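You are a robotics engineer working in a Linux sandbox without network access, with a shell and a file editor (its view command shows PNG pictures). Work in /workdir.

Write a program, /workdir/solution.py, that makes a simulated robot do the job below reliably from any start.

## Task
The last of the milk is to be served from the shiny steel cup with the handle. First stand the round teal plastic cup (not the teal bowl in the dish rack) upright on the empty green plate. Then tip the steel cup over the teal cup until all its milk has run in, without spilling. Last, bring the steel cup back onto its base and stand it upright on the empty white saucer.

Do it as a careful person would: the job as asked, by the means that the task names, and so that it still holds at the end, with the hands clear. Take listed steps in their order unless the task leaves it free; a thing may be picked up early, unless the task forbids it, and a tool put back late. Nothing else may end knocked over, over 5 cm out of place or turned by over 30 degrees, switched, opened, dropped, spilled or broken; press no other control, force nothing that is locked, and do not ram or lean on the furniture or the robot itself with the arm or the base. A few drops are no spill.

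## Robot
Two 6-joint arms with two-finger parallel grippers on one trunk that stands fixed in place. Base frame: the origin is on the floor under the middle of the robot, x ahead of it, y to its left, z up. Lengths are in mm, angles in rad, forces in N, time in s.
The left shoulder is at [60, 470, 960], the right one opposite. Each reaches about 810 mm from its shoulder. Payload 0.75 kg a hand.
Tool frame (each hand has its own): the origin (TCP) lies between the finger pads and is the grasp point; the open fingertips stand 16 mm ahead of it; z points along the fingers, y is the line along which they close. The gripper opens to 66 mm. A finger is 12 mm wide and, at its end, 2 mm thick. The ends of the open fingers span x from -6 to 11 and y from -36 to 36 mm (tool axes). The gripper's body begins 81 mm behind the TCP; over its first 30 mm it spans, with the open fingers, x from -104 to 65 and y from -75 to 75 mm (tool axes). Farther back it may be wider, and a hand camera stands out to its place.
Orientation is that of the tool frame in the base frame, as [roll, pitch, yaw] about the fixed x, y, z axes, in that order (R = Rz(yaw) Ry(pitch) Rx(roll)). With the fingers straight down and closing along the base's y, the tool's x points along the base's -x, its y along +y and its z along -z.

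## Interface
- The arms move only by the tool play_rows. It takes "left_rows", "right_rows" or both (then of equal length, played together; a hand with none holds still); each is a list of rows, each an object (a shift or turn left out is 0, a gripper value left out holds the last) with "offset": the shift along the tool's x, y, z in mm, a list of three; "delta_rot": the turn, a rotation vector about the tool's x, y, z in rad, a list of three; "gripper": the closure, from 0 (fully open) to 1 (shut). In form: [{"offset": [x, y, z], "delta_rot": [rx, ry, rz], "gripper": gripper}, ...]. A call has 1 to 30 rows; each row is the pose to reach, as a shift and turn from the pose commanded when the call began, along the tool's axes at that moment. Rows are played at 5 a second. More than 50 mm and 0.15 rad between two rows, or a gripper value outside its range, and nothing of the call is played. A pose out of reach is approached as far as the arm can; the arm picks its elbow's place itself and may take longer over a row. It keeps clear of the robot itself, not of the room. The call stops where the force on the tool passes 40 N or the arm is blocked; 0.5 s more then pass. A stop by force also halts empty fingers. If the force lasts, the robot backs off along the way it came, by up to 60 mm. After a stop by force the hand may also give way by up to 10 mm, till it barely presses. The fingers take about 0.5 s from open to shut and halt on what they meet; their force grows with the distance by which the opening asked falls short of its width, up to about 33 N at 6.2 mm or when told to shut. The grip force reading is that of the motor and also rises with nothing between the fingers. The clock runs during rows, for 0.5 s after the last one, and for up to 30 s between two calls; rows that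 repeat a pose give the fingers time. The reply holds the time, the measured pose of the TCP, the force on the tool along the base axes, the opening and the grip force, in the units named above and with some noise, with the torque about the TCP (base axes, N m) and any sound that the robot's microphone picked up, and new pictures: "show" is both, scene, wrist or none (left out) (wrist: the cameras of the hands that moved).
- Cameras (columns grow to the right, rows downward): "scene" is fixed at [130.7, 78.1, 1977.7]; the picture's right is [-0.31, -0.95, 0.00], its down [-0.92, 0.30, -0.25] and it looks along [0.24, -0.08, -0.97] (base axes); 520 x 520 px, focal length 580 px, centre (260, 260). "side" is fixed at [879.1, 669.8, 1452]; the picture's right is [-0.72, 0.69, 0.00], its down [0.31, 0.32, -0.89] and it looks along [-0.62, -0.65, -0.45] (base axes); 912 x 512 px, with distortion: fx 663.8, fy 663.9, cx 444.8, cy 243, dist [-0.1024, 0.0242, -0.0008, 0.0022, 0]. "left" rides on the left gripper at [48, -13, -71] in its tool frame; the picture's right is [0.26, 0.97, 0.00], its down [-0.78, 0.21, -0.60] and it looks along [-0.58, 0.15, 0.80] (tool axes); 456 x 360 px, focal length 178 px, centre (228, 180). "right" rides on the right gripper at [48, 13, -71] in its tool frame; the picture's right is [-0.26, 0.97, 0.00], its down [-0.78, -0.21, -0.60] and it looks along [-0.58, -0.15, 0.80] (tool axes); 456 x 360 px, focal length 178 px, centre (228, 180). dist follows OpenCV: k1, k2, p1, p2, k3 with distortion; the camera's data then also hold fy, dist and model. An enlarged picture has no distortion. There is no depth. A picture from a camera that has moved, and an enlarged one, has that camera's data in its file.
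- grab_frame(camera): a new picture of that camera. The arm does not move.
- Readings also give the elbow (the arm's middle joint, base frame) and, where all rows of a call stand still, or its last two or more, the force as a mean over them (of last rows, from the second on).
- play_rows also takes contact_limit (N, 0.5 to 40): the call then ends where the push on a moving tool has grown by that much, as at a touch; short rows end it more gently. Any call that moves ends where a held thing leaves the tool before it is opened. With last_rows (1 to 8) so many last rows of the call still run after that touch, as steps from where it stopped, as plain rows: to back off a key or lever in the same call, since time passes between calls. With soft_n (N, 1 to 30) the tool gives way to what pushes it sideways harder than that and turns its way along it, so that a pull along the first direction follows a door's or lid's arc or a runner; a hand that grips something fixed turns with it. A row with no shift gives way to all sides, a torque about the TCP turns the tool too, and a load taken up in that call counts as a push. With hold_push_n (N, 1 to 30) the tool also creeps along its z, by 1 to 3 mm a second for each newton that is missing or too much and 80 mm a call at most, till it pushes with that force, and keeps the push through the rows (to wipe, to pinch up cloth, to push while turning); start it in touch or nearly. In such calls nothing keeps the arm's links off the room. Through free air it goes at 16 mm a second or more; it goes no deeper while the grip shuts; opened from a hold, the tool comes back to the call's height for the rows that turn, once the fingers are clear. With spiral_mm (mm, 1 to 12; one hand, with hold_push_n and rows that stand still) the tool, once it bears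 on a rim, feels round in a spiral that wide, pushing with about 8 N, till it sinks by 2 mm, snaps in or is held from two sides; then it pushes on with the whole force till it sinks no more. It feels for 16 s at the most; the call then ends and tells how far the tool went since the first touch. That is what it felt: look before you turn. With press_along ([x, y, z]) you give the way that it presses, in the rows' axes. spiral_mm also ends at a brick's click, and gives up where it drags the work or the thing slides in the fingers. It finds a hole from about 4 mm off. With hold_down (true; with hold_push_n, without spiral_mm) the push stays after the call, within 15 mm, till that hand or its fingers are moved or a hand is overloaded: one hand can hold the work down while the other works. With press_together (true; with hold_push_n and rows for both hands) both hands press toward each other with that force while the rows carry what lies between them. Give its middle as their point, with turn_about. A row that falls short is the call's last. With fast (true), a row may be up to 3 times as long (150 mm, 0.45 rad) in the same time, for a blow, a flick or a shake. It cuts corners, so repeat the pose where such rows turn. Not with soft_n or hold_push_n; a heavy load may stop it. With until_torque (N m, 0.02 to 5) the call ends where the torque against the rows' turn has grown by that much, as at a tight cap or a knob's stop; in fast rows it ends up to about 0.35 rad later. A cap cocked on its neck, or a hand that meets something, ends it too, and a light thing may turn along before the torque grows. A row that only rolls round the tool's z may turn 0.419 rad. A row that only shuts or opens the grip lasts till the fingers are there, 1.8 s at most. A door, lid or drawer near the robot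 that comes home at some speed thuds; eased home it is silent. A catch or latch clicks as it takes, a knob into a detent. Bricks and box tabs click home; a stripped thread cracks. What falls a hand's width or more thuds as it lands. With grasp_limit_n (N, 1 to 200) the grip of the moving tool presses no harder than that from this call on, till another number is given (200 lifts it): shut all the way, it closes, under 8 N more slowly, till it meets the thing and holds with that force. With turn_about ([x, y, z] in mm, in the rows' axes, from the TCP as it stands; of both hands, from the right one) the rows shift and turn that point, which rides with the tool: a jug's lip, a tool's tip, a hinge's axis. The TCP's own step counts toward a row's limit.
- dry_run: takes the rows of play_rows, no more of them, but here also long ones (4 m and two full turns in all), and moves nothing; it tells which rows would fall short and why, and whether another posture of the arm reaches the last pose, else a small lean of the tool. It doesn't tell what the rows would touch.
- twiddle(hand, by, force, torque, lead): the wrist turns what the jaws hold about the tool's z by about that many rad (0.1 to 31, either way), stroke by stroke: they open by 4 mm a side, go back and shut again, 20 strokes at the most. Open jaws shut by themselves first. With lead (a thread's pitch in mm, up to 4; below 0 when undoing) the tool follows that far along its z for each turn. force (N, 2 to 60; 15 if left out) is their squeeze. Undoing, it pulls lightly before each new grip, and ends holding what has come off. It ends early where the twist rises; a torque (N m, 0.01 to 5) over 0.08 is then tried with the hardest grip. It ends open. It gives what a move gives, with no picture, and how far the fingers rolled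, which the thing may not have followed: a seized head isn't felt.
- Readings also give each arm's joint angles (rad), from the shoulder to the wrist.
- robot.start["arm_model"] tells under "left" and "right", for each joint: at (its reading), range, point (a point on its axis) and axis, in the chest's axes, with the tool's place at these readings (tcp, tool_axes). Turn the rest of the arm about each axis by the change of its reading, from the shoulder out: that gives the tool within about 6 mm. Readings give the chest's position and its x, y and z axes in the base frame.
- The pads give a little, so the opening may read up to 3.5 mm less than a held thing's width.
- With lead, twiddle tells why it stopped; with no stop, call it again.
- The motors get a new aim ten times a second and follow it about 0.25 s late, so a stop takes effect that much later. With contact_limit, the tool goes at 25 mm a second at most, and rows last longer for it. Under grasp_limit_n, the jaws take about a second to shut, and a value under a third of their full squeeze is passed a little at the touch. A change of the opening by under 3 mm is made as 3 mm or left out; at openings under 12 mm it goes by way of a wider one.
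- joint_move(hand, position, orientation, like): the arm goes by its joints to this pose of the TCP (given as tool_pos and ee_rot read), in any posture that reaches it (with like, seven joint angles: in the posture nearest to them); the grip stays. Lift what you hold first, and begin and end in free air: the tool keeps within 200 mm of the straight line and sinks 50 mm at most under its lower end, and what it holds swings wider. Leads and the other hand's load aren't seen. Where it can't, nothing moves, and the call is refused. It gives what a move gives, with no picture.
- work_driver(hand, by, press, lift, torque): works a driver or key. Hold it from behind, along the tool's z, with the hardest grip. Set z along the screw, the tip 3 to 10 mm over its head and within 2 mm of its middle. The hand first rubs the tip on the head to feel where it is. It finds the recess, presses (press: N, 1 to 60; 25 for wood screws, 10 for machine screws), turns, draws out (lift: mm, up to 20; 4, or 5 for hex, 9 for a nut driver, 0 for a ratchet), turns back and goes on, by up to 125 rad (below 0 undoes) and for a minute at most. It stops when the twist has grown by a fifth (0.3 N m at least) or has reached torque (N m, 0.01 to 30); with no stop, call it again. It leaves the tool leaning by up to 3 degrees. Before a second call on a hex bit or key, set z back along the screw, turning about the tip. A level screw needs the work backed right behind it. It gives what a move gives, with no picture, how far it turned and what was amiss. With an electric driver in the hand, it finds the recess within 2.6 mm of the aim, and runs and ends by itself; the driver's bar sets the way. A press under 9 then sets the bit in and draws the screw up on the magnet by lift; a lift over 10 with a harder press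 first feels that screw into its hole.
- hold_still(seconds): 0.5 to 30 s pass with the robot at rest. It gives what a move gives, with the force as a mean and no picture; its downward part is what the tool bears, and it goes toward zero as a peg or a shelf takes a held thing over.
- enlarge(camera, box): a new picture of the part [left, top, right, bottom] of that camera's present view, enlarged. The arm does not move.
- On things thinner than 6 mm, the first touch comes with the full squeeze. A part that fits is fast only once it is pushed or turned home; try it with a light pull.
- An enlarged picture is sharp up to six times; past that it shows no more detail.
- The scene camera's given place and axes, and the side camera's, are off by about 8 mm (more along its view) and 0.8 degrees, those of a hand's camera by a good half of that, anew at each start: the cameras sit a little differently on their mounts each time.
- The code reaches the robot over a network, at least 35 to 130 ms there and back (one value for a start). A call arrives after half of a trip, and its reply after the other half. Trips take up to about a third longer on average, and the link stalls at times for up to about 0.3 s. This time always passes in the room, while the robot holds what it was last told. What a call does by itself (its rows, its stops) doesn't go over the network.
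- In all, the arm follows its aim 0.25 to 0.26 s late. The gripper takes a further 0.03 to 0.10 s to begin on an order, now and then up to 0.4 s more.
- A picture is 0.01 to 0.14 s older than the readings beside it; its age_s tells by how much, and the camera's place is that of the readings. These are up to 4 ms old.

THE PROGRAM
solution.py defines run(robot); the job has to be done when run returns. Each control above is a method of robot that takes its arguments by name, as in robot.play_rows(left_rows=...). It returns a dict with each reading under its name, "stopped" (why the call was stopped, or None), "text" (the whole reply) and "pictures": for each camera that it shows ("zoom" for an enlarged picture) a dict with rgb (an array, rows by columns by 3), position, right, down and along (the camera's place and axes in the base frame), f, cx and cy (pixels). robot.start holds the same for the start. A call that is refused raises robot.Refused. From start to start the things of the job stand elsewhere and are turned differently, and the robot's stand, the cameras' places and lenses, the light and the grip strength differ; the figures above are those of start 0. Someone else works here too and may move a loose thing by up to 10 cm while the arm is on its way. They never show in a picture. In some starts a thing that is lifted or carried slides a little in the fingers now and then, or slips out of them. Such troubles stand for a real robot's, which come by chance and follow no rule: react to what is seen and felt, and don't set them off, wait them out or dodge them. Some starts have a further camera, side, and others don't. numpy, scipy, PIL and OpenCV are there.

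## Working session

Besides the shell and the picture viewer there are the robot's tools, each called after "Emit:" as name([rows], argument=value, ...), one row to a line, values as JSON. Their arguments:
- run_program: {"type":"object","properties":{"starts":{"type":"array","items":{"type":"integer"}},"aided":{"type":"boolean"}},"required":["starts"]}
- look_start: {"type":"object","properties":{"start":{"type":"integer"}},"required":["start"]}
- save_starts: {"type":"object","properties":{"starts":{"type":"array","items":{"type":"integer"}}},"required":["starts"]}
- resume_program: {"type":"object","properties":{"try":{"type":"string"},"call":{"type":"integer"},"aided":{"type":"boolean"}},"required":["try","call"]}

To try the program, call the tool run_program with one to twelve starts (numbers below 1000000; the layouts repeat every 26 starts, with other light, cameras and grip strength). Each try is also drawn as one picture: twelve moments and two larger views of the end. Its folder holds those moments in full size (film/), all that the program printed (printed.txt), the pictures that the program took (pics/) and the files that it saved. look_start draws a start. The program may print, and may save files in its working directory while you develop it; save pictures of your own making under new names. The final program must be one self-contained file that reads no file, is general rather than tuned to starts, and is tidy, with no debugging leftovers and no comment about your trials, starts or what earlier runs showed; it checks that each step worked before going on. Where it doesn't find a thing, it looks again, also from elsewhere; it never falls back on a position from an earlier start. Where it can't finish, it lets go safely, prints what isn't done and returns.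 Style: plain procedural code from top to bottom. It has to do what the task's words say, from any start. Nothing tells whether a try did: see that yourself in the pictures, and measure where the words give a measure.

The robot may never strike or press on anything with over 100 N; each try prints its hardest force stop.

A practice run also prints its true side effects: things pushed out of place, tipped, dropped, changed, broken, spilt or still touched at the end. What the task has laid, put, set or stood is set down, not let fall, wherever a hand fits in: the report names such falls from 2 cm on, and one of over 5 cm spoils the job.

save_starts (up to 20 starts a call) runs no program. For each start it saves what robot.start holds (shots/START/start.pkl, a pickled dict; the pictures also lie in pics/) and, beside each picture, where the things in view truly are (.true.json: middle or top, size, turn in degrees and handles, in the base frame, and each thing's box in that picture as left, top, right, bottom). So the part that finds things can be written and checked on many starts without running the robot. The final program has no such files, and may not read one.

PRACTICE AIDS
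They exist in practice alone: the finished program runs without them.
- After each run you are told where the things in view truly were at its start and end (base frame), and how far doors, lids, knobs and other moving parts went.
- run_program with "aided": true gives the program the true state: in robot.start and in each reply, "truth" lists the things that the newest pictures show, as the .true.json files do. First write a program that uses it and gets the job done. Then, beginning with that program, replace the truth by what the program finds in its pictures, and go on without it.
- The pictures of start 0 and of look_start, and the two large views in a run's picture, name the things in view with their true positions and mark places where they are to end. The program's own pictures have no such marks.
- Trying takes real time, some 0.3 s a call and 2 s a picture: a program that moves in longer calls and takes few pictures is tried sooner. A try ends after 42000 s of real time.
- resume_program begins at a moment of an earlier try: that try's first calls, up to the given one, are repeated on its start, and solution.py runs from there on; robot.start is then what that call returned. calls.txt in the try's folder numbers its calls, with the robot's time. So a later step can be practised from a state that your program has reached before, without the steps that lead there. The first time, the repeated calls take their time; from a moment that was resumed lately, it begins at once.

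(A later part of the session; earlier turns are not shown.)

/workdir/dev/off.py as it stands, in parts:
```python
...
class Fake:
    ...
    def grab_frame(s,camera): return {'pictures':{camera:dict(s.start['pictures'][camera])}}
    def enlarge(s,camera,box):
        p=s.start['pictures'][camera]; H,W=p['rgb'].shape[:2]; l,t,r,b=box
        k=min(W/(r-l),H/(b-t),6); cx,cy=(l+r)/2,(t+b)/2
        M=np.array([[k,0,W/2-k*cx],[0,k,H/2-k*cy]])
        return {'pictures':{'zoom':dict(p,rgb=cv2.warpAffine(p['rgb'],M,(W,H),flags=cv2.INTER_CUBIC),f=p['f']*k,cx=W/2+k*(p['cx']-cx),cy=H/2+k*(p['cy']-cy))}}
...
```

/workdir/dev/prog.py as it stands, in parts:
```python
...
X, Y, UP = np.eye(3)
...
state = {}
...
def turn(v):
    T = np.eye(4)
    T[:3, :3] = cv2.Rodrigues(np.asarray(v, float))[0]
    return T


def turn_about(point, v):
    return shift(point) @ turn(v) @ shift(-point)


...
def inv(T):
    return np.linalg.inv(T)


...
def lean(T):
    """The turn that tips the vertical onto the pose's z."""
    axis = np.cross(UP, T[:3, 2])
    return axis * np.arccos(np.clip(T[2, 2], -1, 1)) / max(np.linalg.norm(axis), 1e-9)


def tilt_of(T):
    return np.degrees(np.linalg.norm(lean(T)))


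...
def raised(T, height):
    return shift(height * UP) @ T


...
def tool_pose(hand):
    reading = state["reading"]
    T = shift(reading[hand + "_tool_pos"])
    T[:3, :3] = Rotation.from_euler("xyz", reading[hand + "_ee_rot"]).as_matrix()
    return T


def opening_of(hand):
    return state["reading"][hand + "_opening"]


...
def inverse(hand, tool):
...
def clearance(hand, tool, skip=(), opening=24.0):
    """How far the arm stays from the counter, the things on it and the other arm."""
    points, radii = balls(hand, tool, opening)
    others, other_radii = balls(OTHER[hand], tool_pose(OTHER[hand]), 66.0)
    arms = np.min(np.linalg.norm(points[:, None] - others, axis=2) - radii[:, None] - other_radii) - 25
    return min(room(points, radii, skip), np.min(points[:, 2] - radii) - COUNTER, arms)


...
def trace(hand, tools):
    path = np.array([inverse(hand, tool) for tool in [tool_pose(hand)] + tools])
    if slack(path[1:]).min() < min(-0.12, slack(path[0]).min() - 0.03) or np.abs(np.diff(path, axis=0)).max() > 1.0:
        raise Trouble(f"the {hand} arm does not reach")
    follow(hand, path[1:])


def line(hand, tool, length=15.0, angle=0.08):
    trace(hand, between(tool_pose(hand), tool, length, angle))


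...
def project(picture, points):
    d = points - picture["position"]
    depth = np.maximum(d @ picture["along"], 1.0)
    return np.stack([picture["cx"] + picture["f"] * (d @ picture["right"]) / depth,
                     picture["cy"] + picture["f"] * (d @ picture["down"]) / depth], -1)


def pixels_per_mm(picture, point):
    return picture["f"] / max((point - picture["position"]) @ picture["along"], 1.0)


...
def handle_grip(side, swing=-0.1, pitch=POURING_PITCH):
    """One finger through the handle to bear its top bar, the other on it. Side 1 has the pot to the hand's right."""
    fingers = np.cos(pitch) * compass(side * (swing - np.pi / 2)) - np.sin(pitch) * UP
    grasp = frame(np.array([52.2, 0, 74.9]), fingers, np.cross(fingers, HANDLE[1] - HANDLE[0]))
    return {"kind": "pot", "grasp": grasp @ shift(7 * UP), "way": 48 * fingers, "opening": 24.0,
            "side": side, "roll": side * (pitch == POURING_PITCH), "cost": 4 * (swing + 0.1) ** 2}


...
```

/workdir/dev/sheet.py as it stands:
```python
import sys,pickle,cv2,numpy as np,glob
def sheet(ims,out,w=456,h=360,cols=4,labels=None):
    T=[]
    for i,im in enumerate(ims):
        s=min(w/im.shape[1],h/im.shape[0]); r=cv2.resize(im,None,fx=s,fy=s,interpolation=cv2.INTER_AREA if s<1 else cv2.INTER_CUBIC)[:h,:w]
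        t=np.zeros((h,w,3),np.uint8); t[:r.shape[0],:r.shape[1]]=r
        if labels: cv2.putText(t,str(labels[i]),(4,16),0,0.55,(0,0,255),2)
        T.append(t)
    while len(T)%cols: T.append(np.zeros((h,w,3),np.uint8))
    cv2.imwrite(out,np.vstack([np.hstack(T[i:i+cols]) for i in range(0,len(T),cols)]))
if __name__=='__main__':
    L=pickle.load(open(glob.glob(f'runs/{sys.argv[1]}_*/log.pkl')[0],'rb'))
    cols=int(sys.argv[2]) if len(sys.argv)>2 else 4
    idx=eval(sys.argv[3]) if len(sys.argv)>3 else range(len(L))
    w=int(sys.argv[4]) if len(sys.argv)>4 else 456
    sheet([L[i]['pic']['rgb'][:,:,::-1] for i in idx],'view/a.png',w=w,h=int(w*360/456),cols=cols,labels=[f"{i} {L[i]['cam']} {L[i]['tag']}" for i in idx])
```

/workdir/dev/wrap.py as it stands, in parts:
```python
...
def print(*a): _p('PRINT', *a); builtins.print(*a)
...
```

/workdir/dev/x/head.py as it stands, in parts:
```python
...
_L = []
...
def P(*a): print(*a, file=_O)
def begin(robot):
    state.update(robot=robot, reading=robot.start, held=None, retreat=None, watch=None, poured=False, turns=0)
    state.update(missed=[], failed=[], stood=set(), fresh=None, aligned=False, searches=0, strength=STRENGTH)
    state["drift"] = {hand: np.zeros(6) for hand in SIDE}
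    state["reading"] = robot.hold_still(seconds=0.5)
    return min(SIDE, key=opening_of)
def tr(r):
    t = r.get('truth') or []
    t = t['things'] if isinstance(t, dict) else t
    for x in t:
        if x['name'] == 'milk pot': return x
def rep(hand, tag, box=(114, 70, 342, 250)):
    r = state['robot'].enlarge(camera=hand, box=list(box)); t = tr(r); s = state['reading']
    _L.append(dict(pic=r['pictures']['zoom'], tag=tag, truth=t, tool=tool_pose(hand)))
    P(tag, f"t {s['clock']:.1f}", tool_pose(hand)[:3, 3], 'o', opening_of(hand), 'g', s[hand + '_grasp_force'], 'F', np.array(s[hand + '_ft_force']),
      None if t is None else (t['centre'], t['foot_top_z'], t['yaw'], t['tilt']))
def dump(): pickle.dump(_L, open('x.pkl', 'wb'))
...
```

View /workdir/runs/071_start7203/film.png

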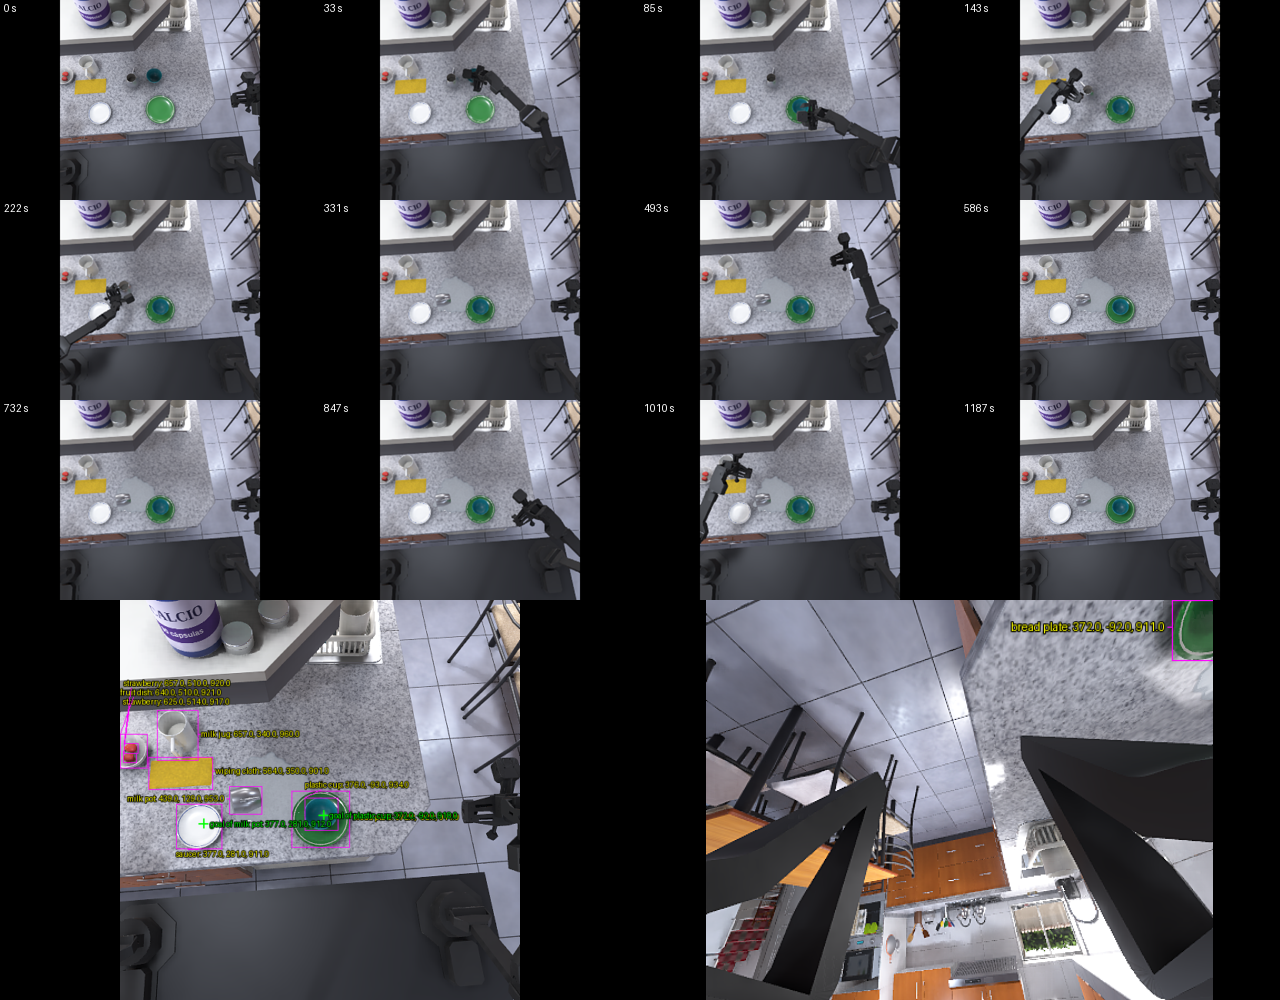

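```bash
cd /workdir && sed -n 60,200p runs/071_start7203/calls.txt | sed 's/ s play_rows//' | tr '\n' ';'; echo; sed -n 90,135p runs/061_start52020/calls.txt | sed 's/ s play_rows//' | tr '\n' ';'; ls runs/071_start7203 runs/071_start7203/film; grep -l "slid in the fingers" runs/*/printed.txt
```

```text
60 73.2;61 73.9;62 74.7;63 75.9;64 78.8;65 80.0;66 80.0 s enlarge;67 85.2;68 89.0;69 89.0 s enlarge;70 89.5 s enlarge;71 89.9 s enlarge;72 90.3 s enlarge;73 97.1;74 97.1 s enlarge;75 100.0;76 100.0 s enlarge;77 102.1;78 103.5;79 103.5 s enlarge;80 104.8;81 105.8;82 105.8 s enlarge;83 107.7;84 108.8;85 110.0;86 115.7;87 119.0;88 119.8;89 120.6;90 121.3;91 122.1;92 122.8;93 123.6;94 124.4;95 125.1;96 126.3;97 129.2;98 130.4;99 135.2;100 135.3 s enlarge;101 135.7 s enlarge;102 136.1 s enlarge;103 136.5 s enlarge;104 142.6;105 142.6 s enlarge;106 147.7;107 147.7 s enlarge;108 149.8;109 151.1;110 151.2 s enlarge;111 153.2;112 154.5;113 155.7;114 156.9;115 158.0;116 159.2;117 160.3;118 161.3;119 162.5;120 167.4;121 168.2;122 169.0;123 169.7;124 170.5;125 171.2;126 172.0;127 173.6;128 174.3;129 175.3;130 176.5;131 177.6;132 179.4;133 180.6;134 182.1;135 183.5;136 186.9;137 186.9 s enlarge;138 187.4 s enlarge;139 187.8 s enlarge;140 188.1 s enlarge;141 192.6;142 192.7 s enlarge;143 198.0;144 198.1 s enlarge;145 200.0;146 200.1 s enlarge;147 202.0;148 203.5;149 203.6 s enlarge;150 205.4;151 206.8;152 208.0;153 209.7;154 211.2;155 212.8;156 214.4;157 215.9;158 217.5;159 219.1;160 220.7;161 222.2;162 223.8;163 225.3;164 226.3;165 229.9;166 230.9;167 232.1;168 232.8;169 233.6;170 234.4;171 235.1;172 235.9;173 236.7;174 237.4;175 238.2;176 238.9;177 239.7;178 242.0;179 245.6;180 246.7;181 247.9;182 248.7;183 249.4;184 250.2;185 251.0;186 251.7;187 252.5;188 258.2;189 259.2;190 260.8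;191 266.5;192 267.5;193 269.3;194 270.4;195 272.0;196 273.4;197 277.8;198 277.8 s enlarge;199 278.2 s enlarge;200 278.6 s enlarge;
90 142.5;91 143.7;92 146.5;93 147.7;94 152.7;95 152.8 s enlarge;96 153.2 s enlarge;97 153.6 s enlarge;98 153.9 s enlarge;99 159.2;100 159.2 s enlarge;101 165.0;102 165.1 s enlarge;103 169.1;104 170.5;105 170.6 s enlarge;106 171.9;107 171.9 s enlarge;108 173.2;109 174.0;110 174.1 s enlarge;111 175.2;112 176.2;113 176.3 s enlarge;114 178.2;115 179.6;116 180.8;117 182.6;118 184.2;119 185.8;120 187.4;121 189.0;122 190.9;123 192.5;124 194.1;125 195.7;126 197.3;127 198.9;128 200.3;129 204.1;130 205.1;131 207.6;132 209.1;133 210.7;134 212.3;135 216.1;runs/071_start7203:
calls.txt
film
film.png
pics
printed.txt
solution.py

runs/071_start7203/film:
00_0s.png
01_33s.png
02_85s.png
03_143s.png
04_222s.png
05_331s.png
06_493s.png
07_586s.png
08_732s.png
09_847s.png
10_1010s.png
11_1187s.png
runs/032_start20/printed.txt
runs/032_start4/printed.txt
runs/032_start7/printed.txt
runs/033_start51/printed.txt
runs/047_start2/printed.txt
runs/047_start62/printed.txt
runs/047_start66/printed.txt
runs/054_start155/printed.txt
runs/061_start52020/printed.txt
runs/065_start170/printed.txt
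runs/065_start173/printed.txt
runs/065_start174/printed.txt
runs/065_start179/printed.txt
runs/071_start7203/printed.txt
```

```bash
cd /workdir && cat dev/x/head.py dev/x/look.py dev/x/vv.py; grep -h -B3 -A3 "slid in the" runs/047_start{2,62,66}/out.txt runs/054_start155/out.txt | cut -c1-200
```

```text
# ======================= experiment =======================
import pickle
np.set_printoptions(precision=1, suppress=True, linewidth=200)
_L = []
_O = open('out.txt', 'w', buffering=1)
def P(*a): print(*a, file=_O)
def begin(robot):
    state.update(robot=robot, reading=robot.start, held=None, retreat=None, watch=None, poured=False, turns=0)
    state.update(missed=[], failed=[], stood=set(), fresh=None, aligned=False, searches=0, strength=STRENGTH)
    state["drift"] = {hand: np.zeros(6) for hand in SIDE}
    state["reading"] = robot.hold_still(seconds=0.5)
    return min(SIDE, key=opening_of)
def tr(r):
    t = r.get('truth') or []
    t = t['things'] if isinstance(t, dict) else t
    for x in t:
        if x['name'] == 'milk pot': return x
def rep(hand, tag, box=(114, 70, 342, 250)):
    r = state['robot'].enlarge(camera=hand, box=list(box)); t = tr(r); s = state['reading']
    _L.append(dict(pic=r['pictures']['zoom'], tag=tag, truth=t, tool=tool_pose(hand)))
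    P(tag, f"t {s['clock']:.1f}", tool_pose(hand)[:3, 3], 'o', opening_of(hand), 'g', s[hand + '_grasp_force'], 'F', np.array(s[hand + '_ft_force']),
      None if t is None else (t['centre'], t['foot_top_z'], t['yaw'], t['tilt']))
def dump(): pickle.dump(_L, open('x.pkl', 'wb'))
def fast(hand, tag, box=(114, 70, 342, 250)):
    r = state['robot'].enlarge(camera=hand, box=list(box)); t = tr(r)
    if hand + '_opening' in r: state['reading'] = r
    _L.append(dict(pic=r['pictures']['zoom'], tag=tag, truth=t, tool=tool_pose(hand)))
    P(tag, 't', r.get('clock'), 'z', round(tool_pose(hand)[2, 3], 1), 'o', r.get(hand + '_opening'), 'g', r.get(hand + '_grasp_force'),
      None if t is None else (t['centre'], t['foot_top_z'], t['yaw'], t['tilt']))
def boot(robot):
    begin(robot); world.clear()
    pics = {c: robot.grab_frame(camera=c)['pictures'][c] for c in ('left', 'right', 'scene')}
    state["lens"] = {hand: moved_camera(pics[hand], inv(tool_pose(hand))) for hand in SIDE}
    state["lens"]["scene"] = pics["scene"]
    for hand in SIDE: calibrate(hand)
    state['aligned'] = True
    for kind in ("plate", "saucer", "cup", "pot"): find(kind)
def bar_grip(side, swing, pitch, zb, height=52.3):
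    fingers = np.cos(pitch) * compass(side * (swing - np.pi / 2)) - np.sin(pitch) * UP
    grasp = frame(np.array([72.4, 0, height]), fingers, np.cross(HANDLE[1] - HANDLE[2], fingers))
    return {"kind": "pot", "grasp": grasp @ shift([-1.8, 0, -zb]), "way": (41 - zb) * fingers, "opening": 20.0, "side": side, "cost": 4 * (swing + 0.1) ** 2}
def top_grip(side, swing, pitch, zb, flip, x=54.0):
    fingers = np.cos(pitch) * compass(side * (swing - np.pi / 2)) - np.sin(pitch) * UP
    along = unit(HANDLE[1] - HANDLE[0]); p = HANDLE[0] + along * (x - 31) / along[0]
    grasp = frame(p, fingers, flip * np.cross(along, fingers))
    return {"kind": "pot", "grasp": grasp @ shift([-1.8, 0, -zb]), "way": (41 - zb) * fingers, "opening": 22.0, "side": side, "cost": 4 * (swing + 0.1) ** 2}
def side_pic(tag):
    cam = 'side'
    try:
        if 'side' not in state: state['side'] = state['robot'].grab_frame(camera='side')['pictures']['side']
    except Exception: return
    p = state['side']; p = dict(p, f=p.get('f', p.get('fx')))
    c = held_pose()[:3, 3] + 40 * UP + 30 * held_pose()[:3, 0]; uv = project(p, c); r = 95 * pixels_per_mm(p, c)
    box = [int(uv[0] - r), int(uv[1] - r), int(uv[0] + r), int(uv[1] + r)]
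    pic = state['robot'].enlarge(camera='side', box=box)['pictures']['zoom']; w = pic['rgb'].shape[1]
    pic['rgb'] = pic['rgb'][:, w // 2 - 320: w // 2 + 320]
    _L.append(dict(pic=pic, tag='side ' + tag, truth={'tilt': 0}))
ON_PADS = 0
def take2(hand, grip, final):
    """looks as for grip, goes in as for final"""
    kind, origin = 'pot', world['pot']
    overlook([hand], middle(kind, origin), 250)
    seen = closer_look(hand, kind, origin, 45, False)
    seen = upright(seen[:3, 3], yaw(seen))
    look, ready, _ = approach(grip, np.eye(4))
    travel(hand, seen @ look)
    seen = home_in(hand, kind, seen, look, 32, (11, 11, 14))
    open_to(hand, final["opening"])
    line(hand, seen @ ready, 10)
    seen = home_in(hand, kind, seen, ready, 12, (2.5, 2.5, 3.5, 5))
    tool = seen @ final["grasp"]; back = -seen[:3, :3] @ final["way"]
    line(hand, shift(back) @ tool, 5, 0.06); settle(hand, shift(back) @ tool, 2)
    line(hand, shift(0.4 * back) @ tool, 6); line(hand, tool, 4); settle(hand, tool, 2)
    rep(hand, 'in')
    open_to(hand, 0, grasp_limit_n=200)
    tool = tool_pose(hand); thing = turn_about(tool[:3, 3], -lean(seen)) @ seen
    state["held"] = dict(final, hand=hand, grasp=inv(thing) @ tool, level=thing[2, 3] - origin[2, 3], width=opening_of(hand), aloft=False, sag=0)
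def watch(h, n, dt=0.5):
    for k in range(n):
        state['reading'] = state['robot'].hold_still(seconds=dt); rep(h, f'  w{k}')
def hook(side, swing, pitch, zb, x=52.0, out=1):
    g = max((top_grip(side, swing, pitch, zb, f, x) for f in (1, -1)), key=lambda g: out * g['grasp'][0, 0])
    return dict(g, opening=26.0)
def bar_of(t):
    a = np.radians(t['yaw'] + 180); return np.array(t['centre']) + 54 * compass(a)
def full(h, tag, seen=None):
    r = state['robot'].grab_frame(camera=h); t = tr(r)
    _L.append(dict(pic=r['pictures'][h], tag=tag, truth=t, tool=tool_pose(h), opening=opening_of(h), seen=seen)); return t
def come_in(pitch, swing=0.0, x=50.0):
    price, h, grip = ways_to_take(pouring_grips())[0]; side = grip['side']
    kind, origin = 'pot', world['pot']
    g = hook(side, swing, pitch, 3, x)
    P(h, side, np.degrees(inverse(h, origin @ g['grasp'])), clearance(h, origin @ g['grasp'], ('pot', 'handle')))
    overlook([h], middle(kind, origin), 250); full(h, 'over')
    seen = closer_look(h, kind, origin, 45, False)
    seen = upright(seen[:3, 3], yaw(seen))
    look, ready, _ = approach(g, np.eye(4))
    _L.append(dict(seen=seen, lens=dict(state['lens'][h], rgb=None), tag='meta', pic=dict(rgb=np.zeros((36, 45, 3), np.uint8)), grip=g, hand=h))
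    travel(h, seen @ look)
    seen = home_in(h, kind, seen, look, 32, (11, 11, 14)); keep(h, 'look', seen)
    open_to(h, 26)
    line(h, seen @ ready, 10)
    seen = home_in(h, kind, seen, ready, 12, (2.5, 2.5, 3.5, 5)); keep(h, 'ready', seen)
    return h, side, seen, g
def keep(h, tag, seen):
    pic = portrait(h, 'pot', seen, 12, None)
    _L.append(dict(pic={k: v for k, v in pic.items() if isinstance(k, str)}, tag=tag, tool=tool_pose(h), opening=opening_of(h), seen=seen))
def depth_of(h, seen, x=50.0): return at(inv(tool_pose(h)) @ seen, np.array([x, 0, 75.2]))
def hold(h, g, seen):
    tool = tool_pose(h); thing = turn_about(tool[:3, 3], -lean(seen)) @ seen
    state["held"] = dict(g, hand=h, grasp=inv(thing) @ tool, level=thing[2, 3] - world['pot'][2, 3], width=opening_of(h), aloft=False, sag=0)
BOX = (60, 40, 396, 305)
def gauge(h, want):
    for _ in range(4):
        open_to(h, 0, grasp_limit_n=10); o = opening_of(h); open_to(h, 20)
        P('   gauge', o)
        if 2 < o < 8.0: break
        line(h, tool_pose(h) @ shift(9 * UP), 3)
    depth = 3 - (7.3 - o) / 0.18
    tool = tool_pose(h) @ shift((depth - want) * UP); line(h, tool, 3); settle(h, tool, 1.2)
    open_to(h, 0, grasp_limit_n=200)

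def run(robot):
    begin(robot); hand = 'right'
    rep(hand, 'own', (60, 30, 396, 330))
    for cam in ('side', 'scene'):
        p = robot.grab_frame(camera=cam)['pictures'][cam]; p = dict(p, f=p.get('f', p.get('fx')))
        c = tool_pose(hand)[:3, 3] - 30 * UP
        uv = project(p, c); r = 140 * pixels_per_mm(p, c); H, W = p['rgb'].shape[:2]
        box = [int(np.clip(uv[0] - r, 0, W - 30)), int(np.clip(uv[1] - r, 0, H - 30)), int(np.clip(uv[0] + r, 30, W)), int(np.clip(uv[1] + r, 30, H))]
        z = robot.enlarge(camera=cam, box=box)
        _L.append(dict(pic=z['pictures']['zoom'], tag=cam, truth=tr(z), tool=tool_pose(hand)))
        P(cam, tr(z) and (tr(z)['centre'], tr(z)['foot_top_z'], tr(z)['yaw'], tr(z)['tilt']))
    P(np.round(tool_pose(hand), 2))
    dump()
import sys,pickle,glob
from sheet import sheet
ims=[];lab=[]
for r in sys.argv[3:]:
    for i,e in enumerate(pickle.load(open(glob.glob(f'runs/{r}*/x.pkl')[0],'rb'))): ims.append(e['pic']['rgb'][:,:,::-1]); lab.append(f"{r} {i} {e['tag']}")
w=int(sys.argv[2])
sheet(ims,'view/a.png',w=w,h=int(w*0.85),cols=int(sys.argv[1]),labels=lab)
[ 202.3 c145] tip to (0, 50)
[ 209.8 c147] stand_on saucer
[ 213.8 c148] carry [335.1 162.7 942.1] yaw -77 lean [0. 0.]
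[ 221.9 c151] PRINT Trying again, because the steel cup has slid in the fingers
[ 221.9 c151] clear_hands 
[ 222.9 c152]    shut 3.5
[ 222.9 c152] carry [467.2  62.8 952.1] yaw -91 lean [0. 0.]
--
[ 219.9 c169]   -> place [ 354.2 -190.5  910.5] held [ 302.4 -184.7 1053.4] yaw 170 lean [  2.  125.8]
[ 226.3 c171] tip to (np.float64(121.44258182171053), 30)
[ 227.7 c172] tip to (0, 50)
[ 235.0 c174] PRINT Trying again, because the steel cup has slid in the fingers
[ 235.0 c174] clear_hands 
[ 236.0 c175]    shut 4.2
[ 240.4 c176] carry [467.8  25.6 960.3] yaw 169 lean [0. 0.]
--
[ 149.8 c110]   -> place [367.7 -15.9 910.1] held [ 406.    19.5 1045.9] yaw 43 lean [ 82.1 -87. ]
[ 156.0 c112] tip to (np.float64(120.99156022323486), 30)
[ 157.4 c113] tip to (0, 50)
[ 164.8 c115] PRINT Trying again, because the steel cup has slid in the fingers
[ 164.8 c115] clear_hands 
[ 165.8 c116]    shut 2.9
[ 169.7 c117] carry [540.6  71.8 965.9] yaw 90 lean [0. 0.]
--
[ 188.5 c132] pour 
[ 188.5 c132] carry [ 357.6 -273.5 1002. ] yaw -140 lean [0. 0.]
[ 192.7 c134]    ~~ weak grip 1.2 21.6
[ 192.7 c134] PRINT Trying again, because the steel cup has slid in the fingers
[ 192.7 c134] clear_hands 
[ 194.2 c135]    !! stopped in row 2 (right hand): the held thing left the tool; the commanded pose is now the measured one ['stopped in row 2 (right hand): the held thing left the tool; the commanded
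[ 194.2 c135]    ~~ weak grip 21.4 0.0
```

```bash
cd /workdir && cat > dev/x/look.py <<'E'

def run(robot):
    hand = begin(robot)
    rep(hand, 'own', (0, 0, 456, 360))
    for cam in ('side', 'scene'):
        try: p = robot.grab_frame(camera=cam)['pictures'][cam]
        except Exception: continue
        p = dict(p, f=p.get('f', p.get('fx')))
        c = tool_pose(hand)[:3, 3] - 30 * UP
        uv = project(p, c); r = 140 * pixels_per_mm(p, c); H, W = p['rgb'].shape[:2]
        box = [int(np.clip(uv[0] - r, 0, W - 30)), int(np.clip(uv[1] - r, 0, H - 30)), int(np.clip(uv[0] + r, 30, W)), int(np.clip(uv[1] + r, 30, H))]
        z = robot.enlarge(camera=cam, box=box)
        _L.append(dict(pic=z['pictures']['zoom'], tag=cam, truth=tr(z), tool=tool_pose(hand)))
        P(cam, tr(z) and (tr(z)['centre'], tr(z)['foot_top_z'], tr(z)['yaw'], tr(z)['tilt']))
    P(np.round(tool_pose(hand), 2).tolist())
    P(robot.start['text'][:600])
    dump()
E
cat dev/prog.py dev/x/head.py dev/x/look.py > solution.py; python3 -c "import ast;ast.parse(open('solution.py').read())"
```

```text
(no output)
```

Emit:
resume_program(try="071_start7203", call=162, aided=true)

```text
start 7203: the program ran to its end; ended at 225 s after 6 calls; force stops 0; side effects: milk pot tipped; spilled 32 ml or g; milk pot is still touched; something was spilt; picture: runs/072_start7203/film.png
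truly, at the start (base frame, mm): plastic cup middle [590.0, -70.0, 925.0], turned -72.0 degrees; bread plate middle [372.0, -92.0, 911.0], turned -61.0 degrees; milk pot middle [584.0, 68.0, 942.0], turned 167.0 degrees; saucer middle [377.0, 281.0, 911.0], turned 7.0 degrees; wiping cloth middle [564.0, 350.0, 901.0], its own corners [[516.0, 451.0, 901.0], [514.0, 253.0, 901.0], [519.0, 250.0, 903.0], [517.0, 449.0, 904.0]], 53% lying open; strawberry middle [625.0, 514.0, 917.0], turned -91.0 degrees; fruit dish middle [640.0, 510.0, 921.0], turned -90.0 degrees; strawberry middle [657.0, 510.0, 920.0], turned -90.0 degrees; pestle middle [620.0, 680.0, 970.0], turned -90.0 degrees; milk jug middle [657.0, 340.0, 960.0], turned 0.0 degrees
truly, at the end (base frame, mm): plastic cup middle [376.0, -93.0, 934.0], turned -56.0 degrees; bread plate middle [372.0, -92.0, 911.0], turned -61.0 degrees; milk pot middle [514.0, 176.0, 983.0], turned -14.0 degrees; saucer middle [377.0, 281.0, 911.0], turned 7.0 degrees; wiping cloth middle [564.0, 350.0, 901.0], its own corners [[516.0, 451.0, 901.0], [514.0, 253.0, 901.0], [519.0, 250.0, 903.0], [517.0, 449.0, 904.0]], 53% lying open; milk jug middle [657.0, 340.0, 960.0], turned 0.0 degrees; strawberry middle [625.0, 514.0, 917.0], turned -91.0 degrees; fruit dish middle [640.0, 510.0, 921.0], turned -90.0 degrees; strawberry middle [657.0, 510.0, 920.0], turned -90.0 degrees
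truly, parts that move: cutlery unit top drawer slides from 0 (shut) to 576 (open) mm: 0 at the start, 0 to 0 on the way, 0 at the end
```

Emit:
resume_program(try="071_start7203", call=164, aided=true)

```text
start 7203: the program ran to its end; ended at 228 s after 6 calls; force stops 0; side effects: milk pot tipped; milk pot is still touched; picture: runs/073_start7203/film.png
truly, at the start (base frame, mm): plastic cup middle [590.0, -70.0, 925.0], turned -72.0 degrees; bread plate middle [372.0, -92.0, 911.0], turned -61.0 degrees; milk pot middle [584.0, 68.0, 942.0], turned 167.0 degrees; saucer middle [377.0, 281.0, 911.0], turned 7.0 degrees; wiping cloth middle [564.0, 350.0, 901.0], its own corners [[516.0, 451.0, 901.0], [514.0, 253.0, 901.0], [519.0, 250.0, 903.0], [517.0, 449.0, 904.0]], 53% lying open; strawberry middle [625.0, 514.0, 917.0], turned -91.0 degrees; fruit dish middle [640.0, 510.0, 921.0], turned -90.0 degrees; strawberry middle [657.0, 510.0, 920.0], turned -90.0 degrees; pestle middle [620.0, 680.0, 970.0], turned -90.0 degrees; milk jug middle [657.0, 340.0, 960.0], turned 0.0 degrees
truly, at the end (base frame, mm): plastic cup middle [376.0, -93.0, 934.0], turned -56.0 degrees; bread plate middle [372.0, -92.0, 911.0], turned -61.0 degrees; milk pot middle [507.0, 159.0, 988.0], turned -58.0 degrees; saucer middle [377.0, 281.0, 911.0], turned 7.0 degrees; wiping cloth middle [564.0, 350.0, 901.0], its own corners [[516.0, 451.0, 901.0], [514.0, 253.0, 901.0], [519.0, 250.0, 903.0], [517.0, 449.0, 904.0]], 53% lying open; milk jug middle [657.0, 340.0, 960.0], turned 0.0 degrees; strawberry middle [625.0, 514.0, 917.0], turned -91.0 degrees; fruit dish middle [640.0, 510.0, 921.0], turned -90.0 degrees; strawberry middle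 [657.0, 510.0, 920.0], turned -90.0 degrees
```

```bash
cd /workdir && export OMP_NUM_THREADS=1 PYTHONPATH=$PYTHONPATH:dev && cp dev/prog_c11.py solution.py; cat runs/072*/out.txt runs/073*/out.txt | cut -c1-250; head -4 runs/062*/out.txt runs/063*/out.txt runs/064*/out.txt | cut -c1-220; python3 dev/x/vv.py 3 450 072 073
```

```text
own t 224.8 [ 502.6  156.6 1031.8] o 6.2 g 22.9 F [  2.8  -2.7 -12.5] ([514.0, 176.0, 983.0], [915.0, 1051.0], -13.0, 88)
side ([514.0, 176.0, 983.0], [915.0, 1051.0], -14.0, 88)
scene ([514.0, 176.0, 983.0], [915.0, 1051.0], -14.0, 88)
[[-0.03, 0.34, 0.94, 502.6], [0.99, 0.16, -0.03, 156.6], [-0.16, 0.93, -0.34, 1031.8], [0.0, 0.0, 0.0, 1.0]]
clock: 223.8
left_tool_pos: [501.8, 154.8, 1029.5]
left_ee_rot: [1.925, 0.146, 1.59]
left_ft_force: [2.7, -1.7, -13.8]
left_moment: [0.08, 0.02, -0.44]
left_opening: 5.3
left_grasp_force: 23.0
left_joint angles: [0.881, 0.255, 0.0, 1.791, -1.541, 0.784, 0.485]
left_elbow: [145.1, 366.8, 1235.0]
right_tool_pos: [297.3, -470.8, 1161.5]
right_ee_rot: [3.135, 0.379, 3.131]
right_ft_force: [0.7, 0.5, 0.4]
right_moment: [0.01, 0.0, 0.03]
right_opening: 66.0
right_grasp_force: 0.1
right_joint angles: [-0.009, -0.592, 0.0, 1.805, 0.007, 1.548, 0.0]
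right_elbow: [-58.1, -469.1, 1241.9]
left joints allo
own t 227.3 [ 504.3  153.  1038.4] o 15.4 g 22.9 F [  2.   -2.1 -13.2] ([507.0, 159.0, 988.0], [911.0, 1065.0], -58.0, 64)
side ([507.0, 159.0, 988.0], [911.0, 1065.0], -58.0, 64)
scene ([507.0, 159.0, 988.0], [911.0, 1065.0], -58.0, 64)
[[-0.03, 0.34, 0.94, 504.3], [0.99, 0.16, -0.03, 153.0], [-0.16, 0.93, -0.34, 1038.4], [0.0, 0.0, 0.0, 1.0]]
clock: 226.3
left_tool_pos: [504.1, 153.0, 1038.0]
left_ee_rot: [1.925, 0.16, 1.599]
left_ft_force: [2.2, -1.1, -13.2]
left_mean force: [1.61, -1.59, -13.3]
left_moment: [-0.06, 0.01, -0.36]
left_opening: 15.4
left_grasp_force: 22.9
left_joint angles: [0.881, 0.253, 0.0, 1.765, -1.513, 0.785, 0.459]
left_elbow: [144.0, 368.1, 1236.1]
right_tool_pos: [297.3, -470.8, 1161.3]
right_ee_rot: [3.134, 0.379, 3.131]
right_ft_force: [0.5, 0.1, 0.6]
right_mean force: [0.22, -0.17, -0.07]
right_moment: [-0.02, -0.01, 0.03]
right_opening: 66.0
right_grasp_force: 0.1
right_joint angles: [-0.009, -0.592, 0.
==> runs/062_start52020/out.txt <==
[   0.0 c0] calibrate right
[   5.1 c4]   -> [ 44.2   8.8 -69.4]
[   5.1 c4] calibrate left
[   9.3 c8]   -> [ 39.8  -9.6 -65.4]

==> runs/063_start52020/out.txt <==
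own t 206.1 [ 378.1 -170.  1063. ] o 7.1 g 32.7 F [ 8.5 13.8 -6.8] ([402.0, -160.0, 1035.0], [956.0, 1114.0], 39.0, 54)
side ([402.0, -160.0, 1035.0], [956.0, 1114.0], 39.0, 54)
scene ([402.0, -160.0, 1035.0], [956.0, 1114.0], 39.0, 54)
[[  -0.    -0.3    0.9  378.1]

==> runs/064_start52020/out.txt <==
own t 236.2 [476.8  -3.7 988.3] o 6.5 g 33.2 F [-1.5  0.3  2.1] ([497.0, 16.0, 960.0], [882.0, 1038.0], 63.0, 59)
side ([497.0, 16.0, 960.0], [882.0, 1038.0], 63.0, 58)
scene ([497.0, 16.0, 960.0], [882.0, 1038.0], 63.0, 58)
[[  0.4  -0.3   0.8 476.8]
```

View /workdir/view/a.png

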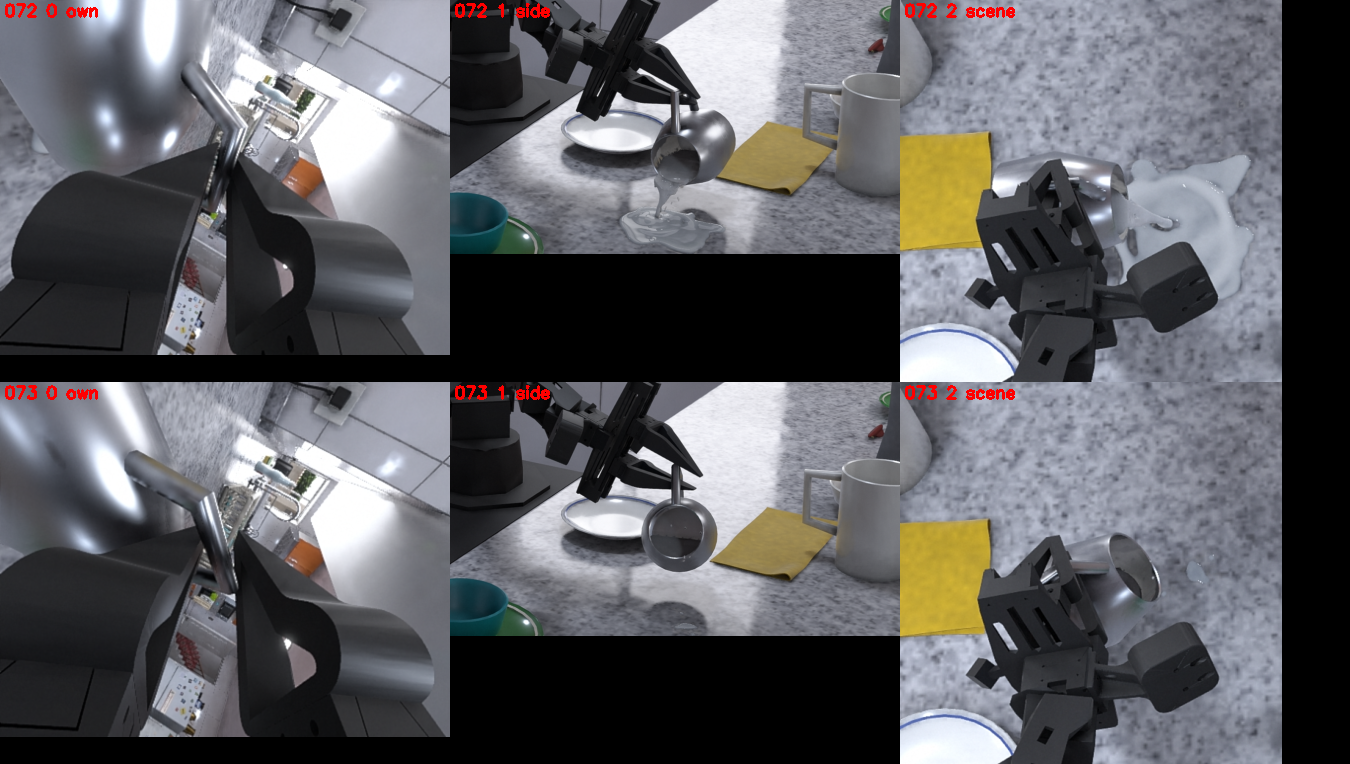

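```bash
cd /workdir && cat > dev/x/lean.py <<'E'

def side_view(robot, hand, tag):
    if 'sidecam' not in state:
        try: state['sidecam'] = ('side', robot.grab_frame(camera='side')['pictures']['side'])
        except Exception: state['sidecam'] = ('scene', robot.grab_frame(camera='scene')['pictures']['scene'])
    cam, p = state['sidecam']; p = dict(p, f=p.get('f', p.get('fx')))
    c = tool_pose(hand)[:3, 3] - 20 * UP
    uv = project(p, c); r = 130 * pixels_per_mm(p, c); H, W = p['rgb'].shape[:2]
    box = [int(np.clip(uv[0] - r, 0, W - 30)), int(np.clip(uv[1] - r, 0, H - 30)), int(np.clip(uv[0] + r, 30, W)), int(np.clip(uv[1] + r, 30, H))]
    z = robot.enlarge(camera=cam, box=box); t = tr(z); s = state['reading']
    pic = z['pictures']['zoom']; h, w = pic['rgb'].shape[:2]; pic['rgb'] = pic['rgb'][:, max(w // 2 - h * 6 // 10, 0): w // 2 + h * 6 // 10]
    _L.append(dict(pic=pic, tag=tag, truth=t, tool=tool_pose(hand)))
    P(tag, f"t {s['clock']:.1f}", tool_pose(hand)[:3, 3], 'o', opening_of(hand), 'g', s[hand + '_grasp_force'], None if t is None else (t['centre'], t['foot_top_z'], t['yaw'], t['tilt']))
def run(robot):
    hand = begin(robot); tool = tool_pose(hand)
    side = 1 if tool[2, 1] < 0 else -1
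    g = min((handle_grip(s) for s in (1, -1)), key=lambda g: tilt_of(tool @ inv(g['grasp'])))
    pot = tool @ inv(g['grasp']); side = g['side']; P('side', side, pot[:3, 3], tilt_of(pot))
    def pose(k, h): return raised(turn_about(tool[:3, 3], k * BACK * pot[:3, 1]) @ turn_about(tool[:3, 3], k * side * LEVEL * pot[:3, 0]) @ tool, h)
    P('finger z', pose(0, 0)[2, 2], pose(1, 0)[2, 2])
    side_view(robot, hand, 'start')
    try:
        for n in range(16):
            trace(hand, [pose(np.clip((5 * n + i - 8) / 15, 0, 1), 1.6 * (5 * n + i)) for i in range(1, 6)])
            o = opening_of(hand); P(n, state['reading']['clock'], tool_pose(hand)[2, 3], o, state['reading'][hand + '_grasp_force'])
            if n in (4, 15) or abs(o - state.get('o', o)) > 0.5: side_view(robot, hand, f'n{n}')
            state['o'] = o
    except Trouble as e: P('TROUBLE', e); side_view(robot, hand, 'trouble')
    rep(hand, 'own', (0, 0, 456, 360))
    dump()
E
mkx(){ cat dev/prog.py dev/x/head.py dev/x/lean.py > solution.py; echo "BACK, LEVEL = $1, $2" >> solution.py; python3 -c "import ast;ast.parse(open('solution.py').read())"; }; mkx 0.55 0.0
python3 - <<'E'
import sys; sys.path.insert(0,'dev')
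from prog import *
for side in (1,-1):
    g=handle_grip(side)['grasp']
    for s in (1,-1): print(side, s, (turn(s*side*0.33*X)@g)[2,2])
E
```

```text
1 1 -0.6115853367445757
1 -1 -0.0015315152288582772
-1 1 -0.6115853367445757
-1 -1 -0.0015315152288582772
```

Emit:
resume_program(try="071_start7203", call=152, aided=true)

```text
start 7203: the program ran to its end; ended at 235 s after 22 calls; force stops 0; side effects: milk pot tipped; milk pot is still touched; picture: runs/074_start7203/film.png
truly, at the start (base frame, mm): plastic cup middle [590.0, -70.0, 925.0], turned -72.0 degrees; bread plate middle [372.0, -92.0, 911.0], turned -61.0 degrees; milk pot middle [584.0, 68.0, 942.0], turned 167.0 degrees; saucer middle [377.0, 281.0, 911.0], turned 7.0 degrees; wiping cloth middle [564.0, 350.0, 901.0], its own corners [[516.0, 451.0, 901.0], [514.0, 253.0, 901.0], [519.0, 250.0, 903.0], [517.0, 449.0, 904.0]], 53% lying open; strawberry middle [625.0, 514.0, 917.0], turned -91.0 degrees; fruit dish middle [640.0, 510.0, 921.0], turned -90.0 degrees; strawberry middle [657.0, 510.0, 920.0], turned -90.0 degrees; pestle middle [620.0, 680.0, 970.0], turned -90.0 degrees; milk jug middle [657.0, 340.0, 960.0], turned 0.0 degrees
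truly, at the end (base frame, mm): plastic cup middle [376.0, -93.0, 934.0], turned -56.0 degrees; bread plate middle [372.0, -92.0, 911.0], turned -61.0 degrees; milk pot middle [542.0, 162.0, 1071.0], turned -17.0 degrees; saucer middle [377.0, 281.0, 911.0], turned 7.0 degrees; wiping cloth middle [564.0, 350.0, 901.0], its own corners [[516.0, 451.0, 901.0], [514.0, 253.0, 901.0], [519.0, 250.0, 903.0], [517.0, 449.0, 904.0]], 53% lying open; milk jug middle [657.0, 340.0, 960.0], turned 0.0 degrees; strawberry middle [625.0, 514.0, 917.0], turned -91.0 degrees; fruit dish middle [640.0, 510.0, 921.0], turned -90.0 degrees; strawberry middle [657.0, 510.0, 920.0], turned -90.0 degrees
truly, parts that move: cutlery unit top drawer slides from 0 (shut) to 576 (open) mm: 0 at the start, 0 to 0 on the way, 0 at the end
```

```bash
cd /workdir && export OMP_NUM_THREADS=1 PYTHONPATH=$PYTHONPATH:dev && cat runs/074*/out.txt | cut -c1-250; python3 dev/x/vv.py 4 340 074
```

```text
side 1 [498.4 102.9 896.7] 1.1979932793255323
finger z -0.34109343562325734 -0.2458602234226622
start t 209.0 [503.  153.9 969.8] o 5.3 g 22.9 ([499.0, 125.0, 943.0], [899.0, 986.0], -94.0, 1)
0 210.7 970.0 5.3 23.0
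1 212.3 969.7 5.3 23.3
2 213.9 993.9 5.3 23.2
3 215.4 1001.7 5.3 23.6
4 217.0 1007.8 5.5 22.9
n4 t 217.0 [ 503.3  156.7 1007.8] o 5.5 g 22.9 ([542.0, 162.0, 984.0], [908.0, 1060.0], -19.0, 46)
5 218.6 1019.5 5.5 23.5
6 220.2 1025.2 5.5 23.1
7 221.8 1034.4 5.5 23.1
8 223.3 1041.1 5.5 23.3
9 224.9 1050.1 5.5 22.8
10 226.4 1058.2 5.5 23.3
11 228.1 1066.5 5.5 23.2
12 229.7 1072.2 5.5 23.0
13 231.3 1082.6 5.5 22.4
14 232.8 1089.9 5.5 22.9
15 234.4 1097.4 5.1 22.5
n15 t 234.4 [ 503.   154.2 1097.4] o 5.1 g 22.5 ([542.0, 162.0, 1071.0], [993.0, 1148.0], -17.0, 50)
own t 234.4 [ 503.   154.2 1097.4] o 5.1 g 22.5 F [  2.2  -3.2 -13.5] ([542.0, 162.0, 1071.0], [993.0, 1148.0], -17.0, 50)
```

View /workdir/view/a.png

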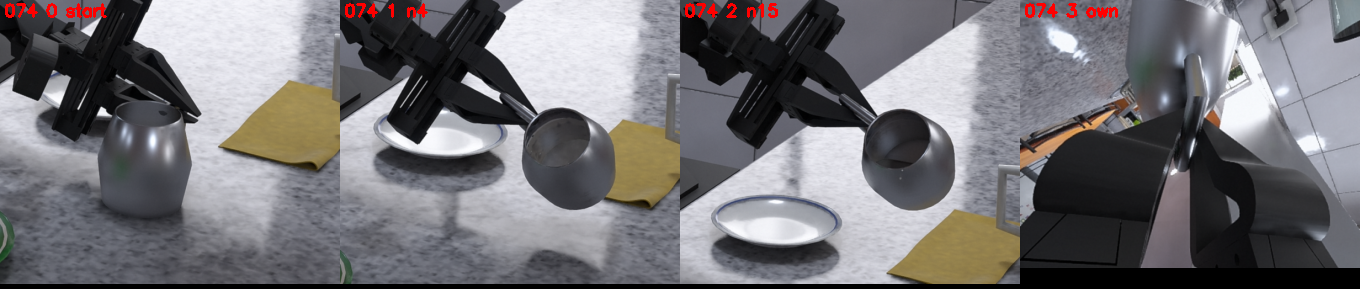

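```bash
cd /workdir && python3 - <<'E'
s=open('dev/x/lean.py').read()
a=s.index("    def pose(k, h)"); 
s=s[:a]+'''    def pose(h):
        k1, k2 = np.clip((h - 4) / 34, 0, 1), np.clip((h - 18) / 24, 0, 1)
        return raised(turn_about(tool[:3, 3], k2 * BACK * pot[:3, 1]) @ turn_about(tool[:3, 3], k1 * side * LEVEL * pot[:3, 0]) @ tool, h)
    P('finger z', pose(0)[2, 2], pose(50)[2, 2], 'q', np.degrees(inverse(hand, pose(0))), np.degrees(inverse(hand, pose(50))), 'clear', [round(clearance(hand, pose(h))) for h in range(0, 60, 8)])
    try:
        for n in range(8):
            if tool_pose(hand)[2, 3] > tool[2, 3] + 3: break
            trace(hand, [raised(tool_pose(hand), 1.6 * i) for i in range(1, 6)])
        h = tool_pose(hand)[2, 3] - tool[2, 3]
        for n in range(17):
            trace(hand, [pose(h + 1.6 * i) for i in range(1, 6)]); h += 8
            o = opening_of(hand); P(n, state['reading']['clock'], round(h), tool_pose(hand)[2, 3], o, state['reading'][hand + '_grasp_force'])
            if n in (2, 4, 6, 8, 11, 16) or abs(o - state.get('o', o)) > 0.5: side_view(robot, hand, f'n{n}')
            state['o'] = o
        rep(hand, 'own', (0, 0, 456, 360))
        line(hand, raised(tool, h), 5, 0.04); side_view(robot, hand, 'upright')
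    except Trouble as e: P('TROUBLE', e); side_view(robot, hand, 'trouble')
    dump()
'''
open('dev/x/lean.py','w').write(s)
E
cat > dev/x/mkx.sh <<'E'
cd /workdir; cat dev/prog.py dev/x/head.py dev/x/$1.py > solution.py; echo "$2" >> solution.py; python3 -c "import ast;ast.parse(open('solution.py').read())"
E
bash dev/x/mkx.sh lean "BACK, LEVEL = 0.5, -0.5"
```

```text
(no output)
```

Emit:
resume_program(try="071_start7203", call=152, aided=true)

```text
start 7203: the program ran to its end; ended at 247 s after 32 calls; force stops 0; side effects: milk pot is still touched; picture: runs/075_start7203/film.png
truly, at the start (base frame, mm): plastic cup middle [590.0, -70.0, 925.0], turned -72.0 degrees; bread plate middle [372.0, -92.0, 911.0], turned -61.0 degrees; milk pot middle [584.0, 68.0, 942.0], turned 167.0 degrees; saucer middle [377.0, 281.0, 911.0], turned 7.0 degrees; wiping cloth middle [564.0, 350.0, 901.0], its own corners [[516.0, 451.0, 901.0], [514.0, 253.0, 901.0], [519.0, 250.0, 903.0], [517.0, 449.0, 904.0]], 53% lying open; strawberry middle [625.0, 514.0, 917.0], turned -91.0 degrees; fruit dish middle [640.0, 510.0, 921.0], turned -90.0 degrees; strawberry middle [657.0, 510.0, 920.0], turned -90.0 degrees; pestle middle [620.0, 680.0, 970.0], turned -90.0 degrees; milk jug middle [657.0, 340.0, 960.0], turned 0.0 degrees
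truly, at the end (base frame, mm): plastic cup middle [376.0, -93.0, 934.0], turned -56.0 degrees; bread plate middle [372.0, -92.0, 911.0], turned -61.0 degrees; milk pot middle [493.0, 128.0, 1082.0], turned -91.0 degrees; saucer middle [377.0, 281.0, 911.0], turned 7.0 degrees; wiping cloth middle [564.0, 350.0, 901.0], its own corners [[516.0, 451.0, 901.0], [514.0, 253.0, 901.0], [519.0, 250.0, 903.0], [517.0, 449.0, 904.0]], 53% lying open; milk jug middle [657.0, 340.0, 960.0], turned 0.0 degrees; strawberry middle [625.0, 514.0, 917.0], turned -91.0 degrees; fruit dish middle [640.0, 510.0, 921.0], turned -90.0 degrees; strawberry middle [657.0, 510.0, 920.0], turned -90.0 degrees
```

Emit:
resume_program(try="061_start52020", call=116, aided=true)

```text
start 52020: the program ran to its end; ended at 223 s after 34 calls; force stops 0; side effects: milk pot is still touched; picture: runs/076_start52020/film.png
truly, at the start (base frame, mm): plastic cup middle [567.0, -185.0, 925.0], turned -131.0 degrees; bread plate middle [345.0, -194.0, 911.0], turned -105.0 degrees; milk pot middle [554.0, 61.0, 942.0], turned -115.0 degrees; saucer middle [329.0, 118.0, 911.0], turned -151.0 degrees; pestle middle [620.0, 580.0, 970.0], turned -90.0 degrees; strawberry middle [625.0, 414.0, 917.0], turned -91.0 degrees; fruit dish middle [640.0, 410.0, 921.0], turned -90.0 degrees
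truly, at the end (base frame, mm): plastic cup middle [347.0, -192.0, 934.0], turned -115.0 degrees; bread plate middle [345.0, -194.0, 911.0], turned -105.0 degrees; milk pot middle [480.0, 66.0, 1093.0], turned 99.0 degrees; saucer middle [329.0, 118.0, 911.0], turned -151.0 degrees; wiping cloth middle [564.0, 250.0, 901.0], its own corners [[516.0, 351.0, 901.0], [514.0, 153.0, 901.0], [519.0, 150.0, 903.0], [517.0, 349.0, 904.0]], 53% lying open; milk jug middle [657.0, 240.0, 960.0], turned 0.0 degrees; pestle middle [620.0, 580.0, 970.0], turned -90.0 degrees; strawberry middle [625.0, 414.0, 917.0], turned -91.0 degrees; fruit dish middle [640.0, 410.0, 921.0], turned -90.0 degrees; strawberry middle [657.0, 410.0, 920.0], turned -90.0 degrees
truly, parts that move: blender dial turns from 0 (shut) to 120 (open) degrees: 0 at the start, 0 to 0 on the way, 0 at the end
```

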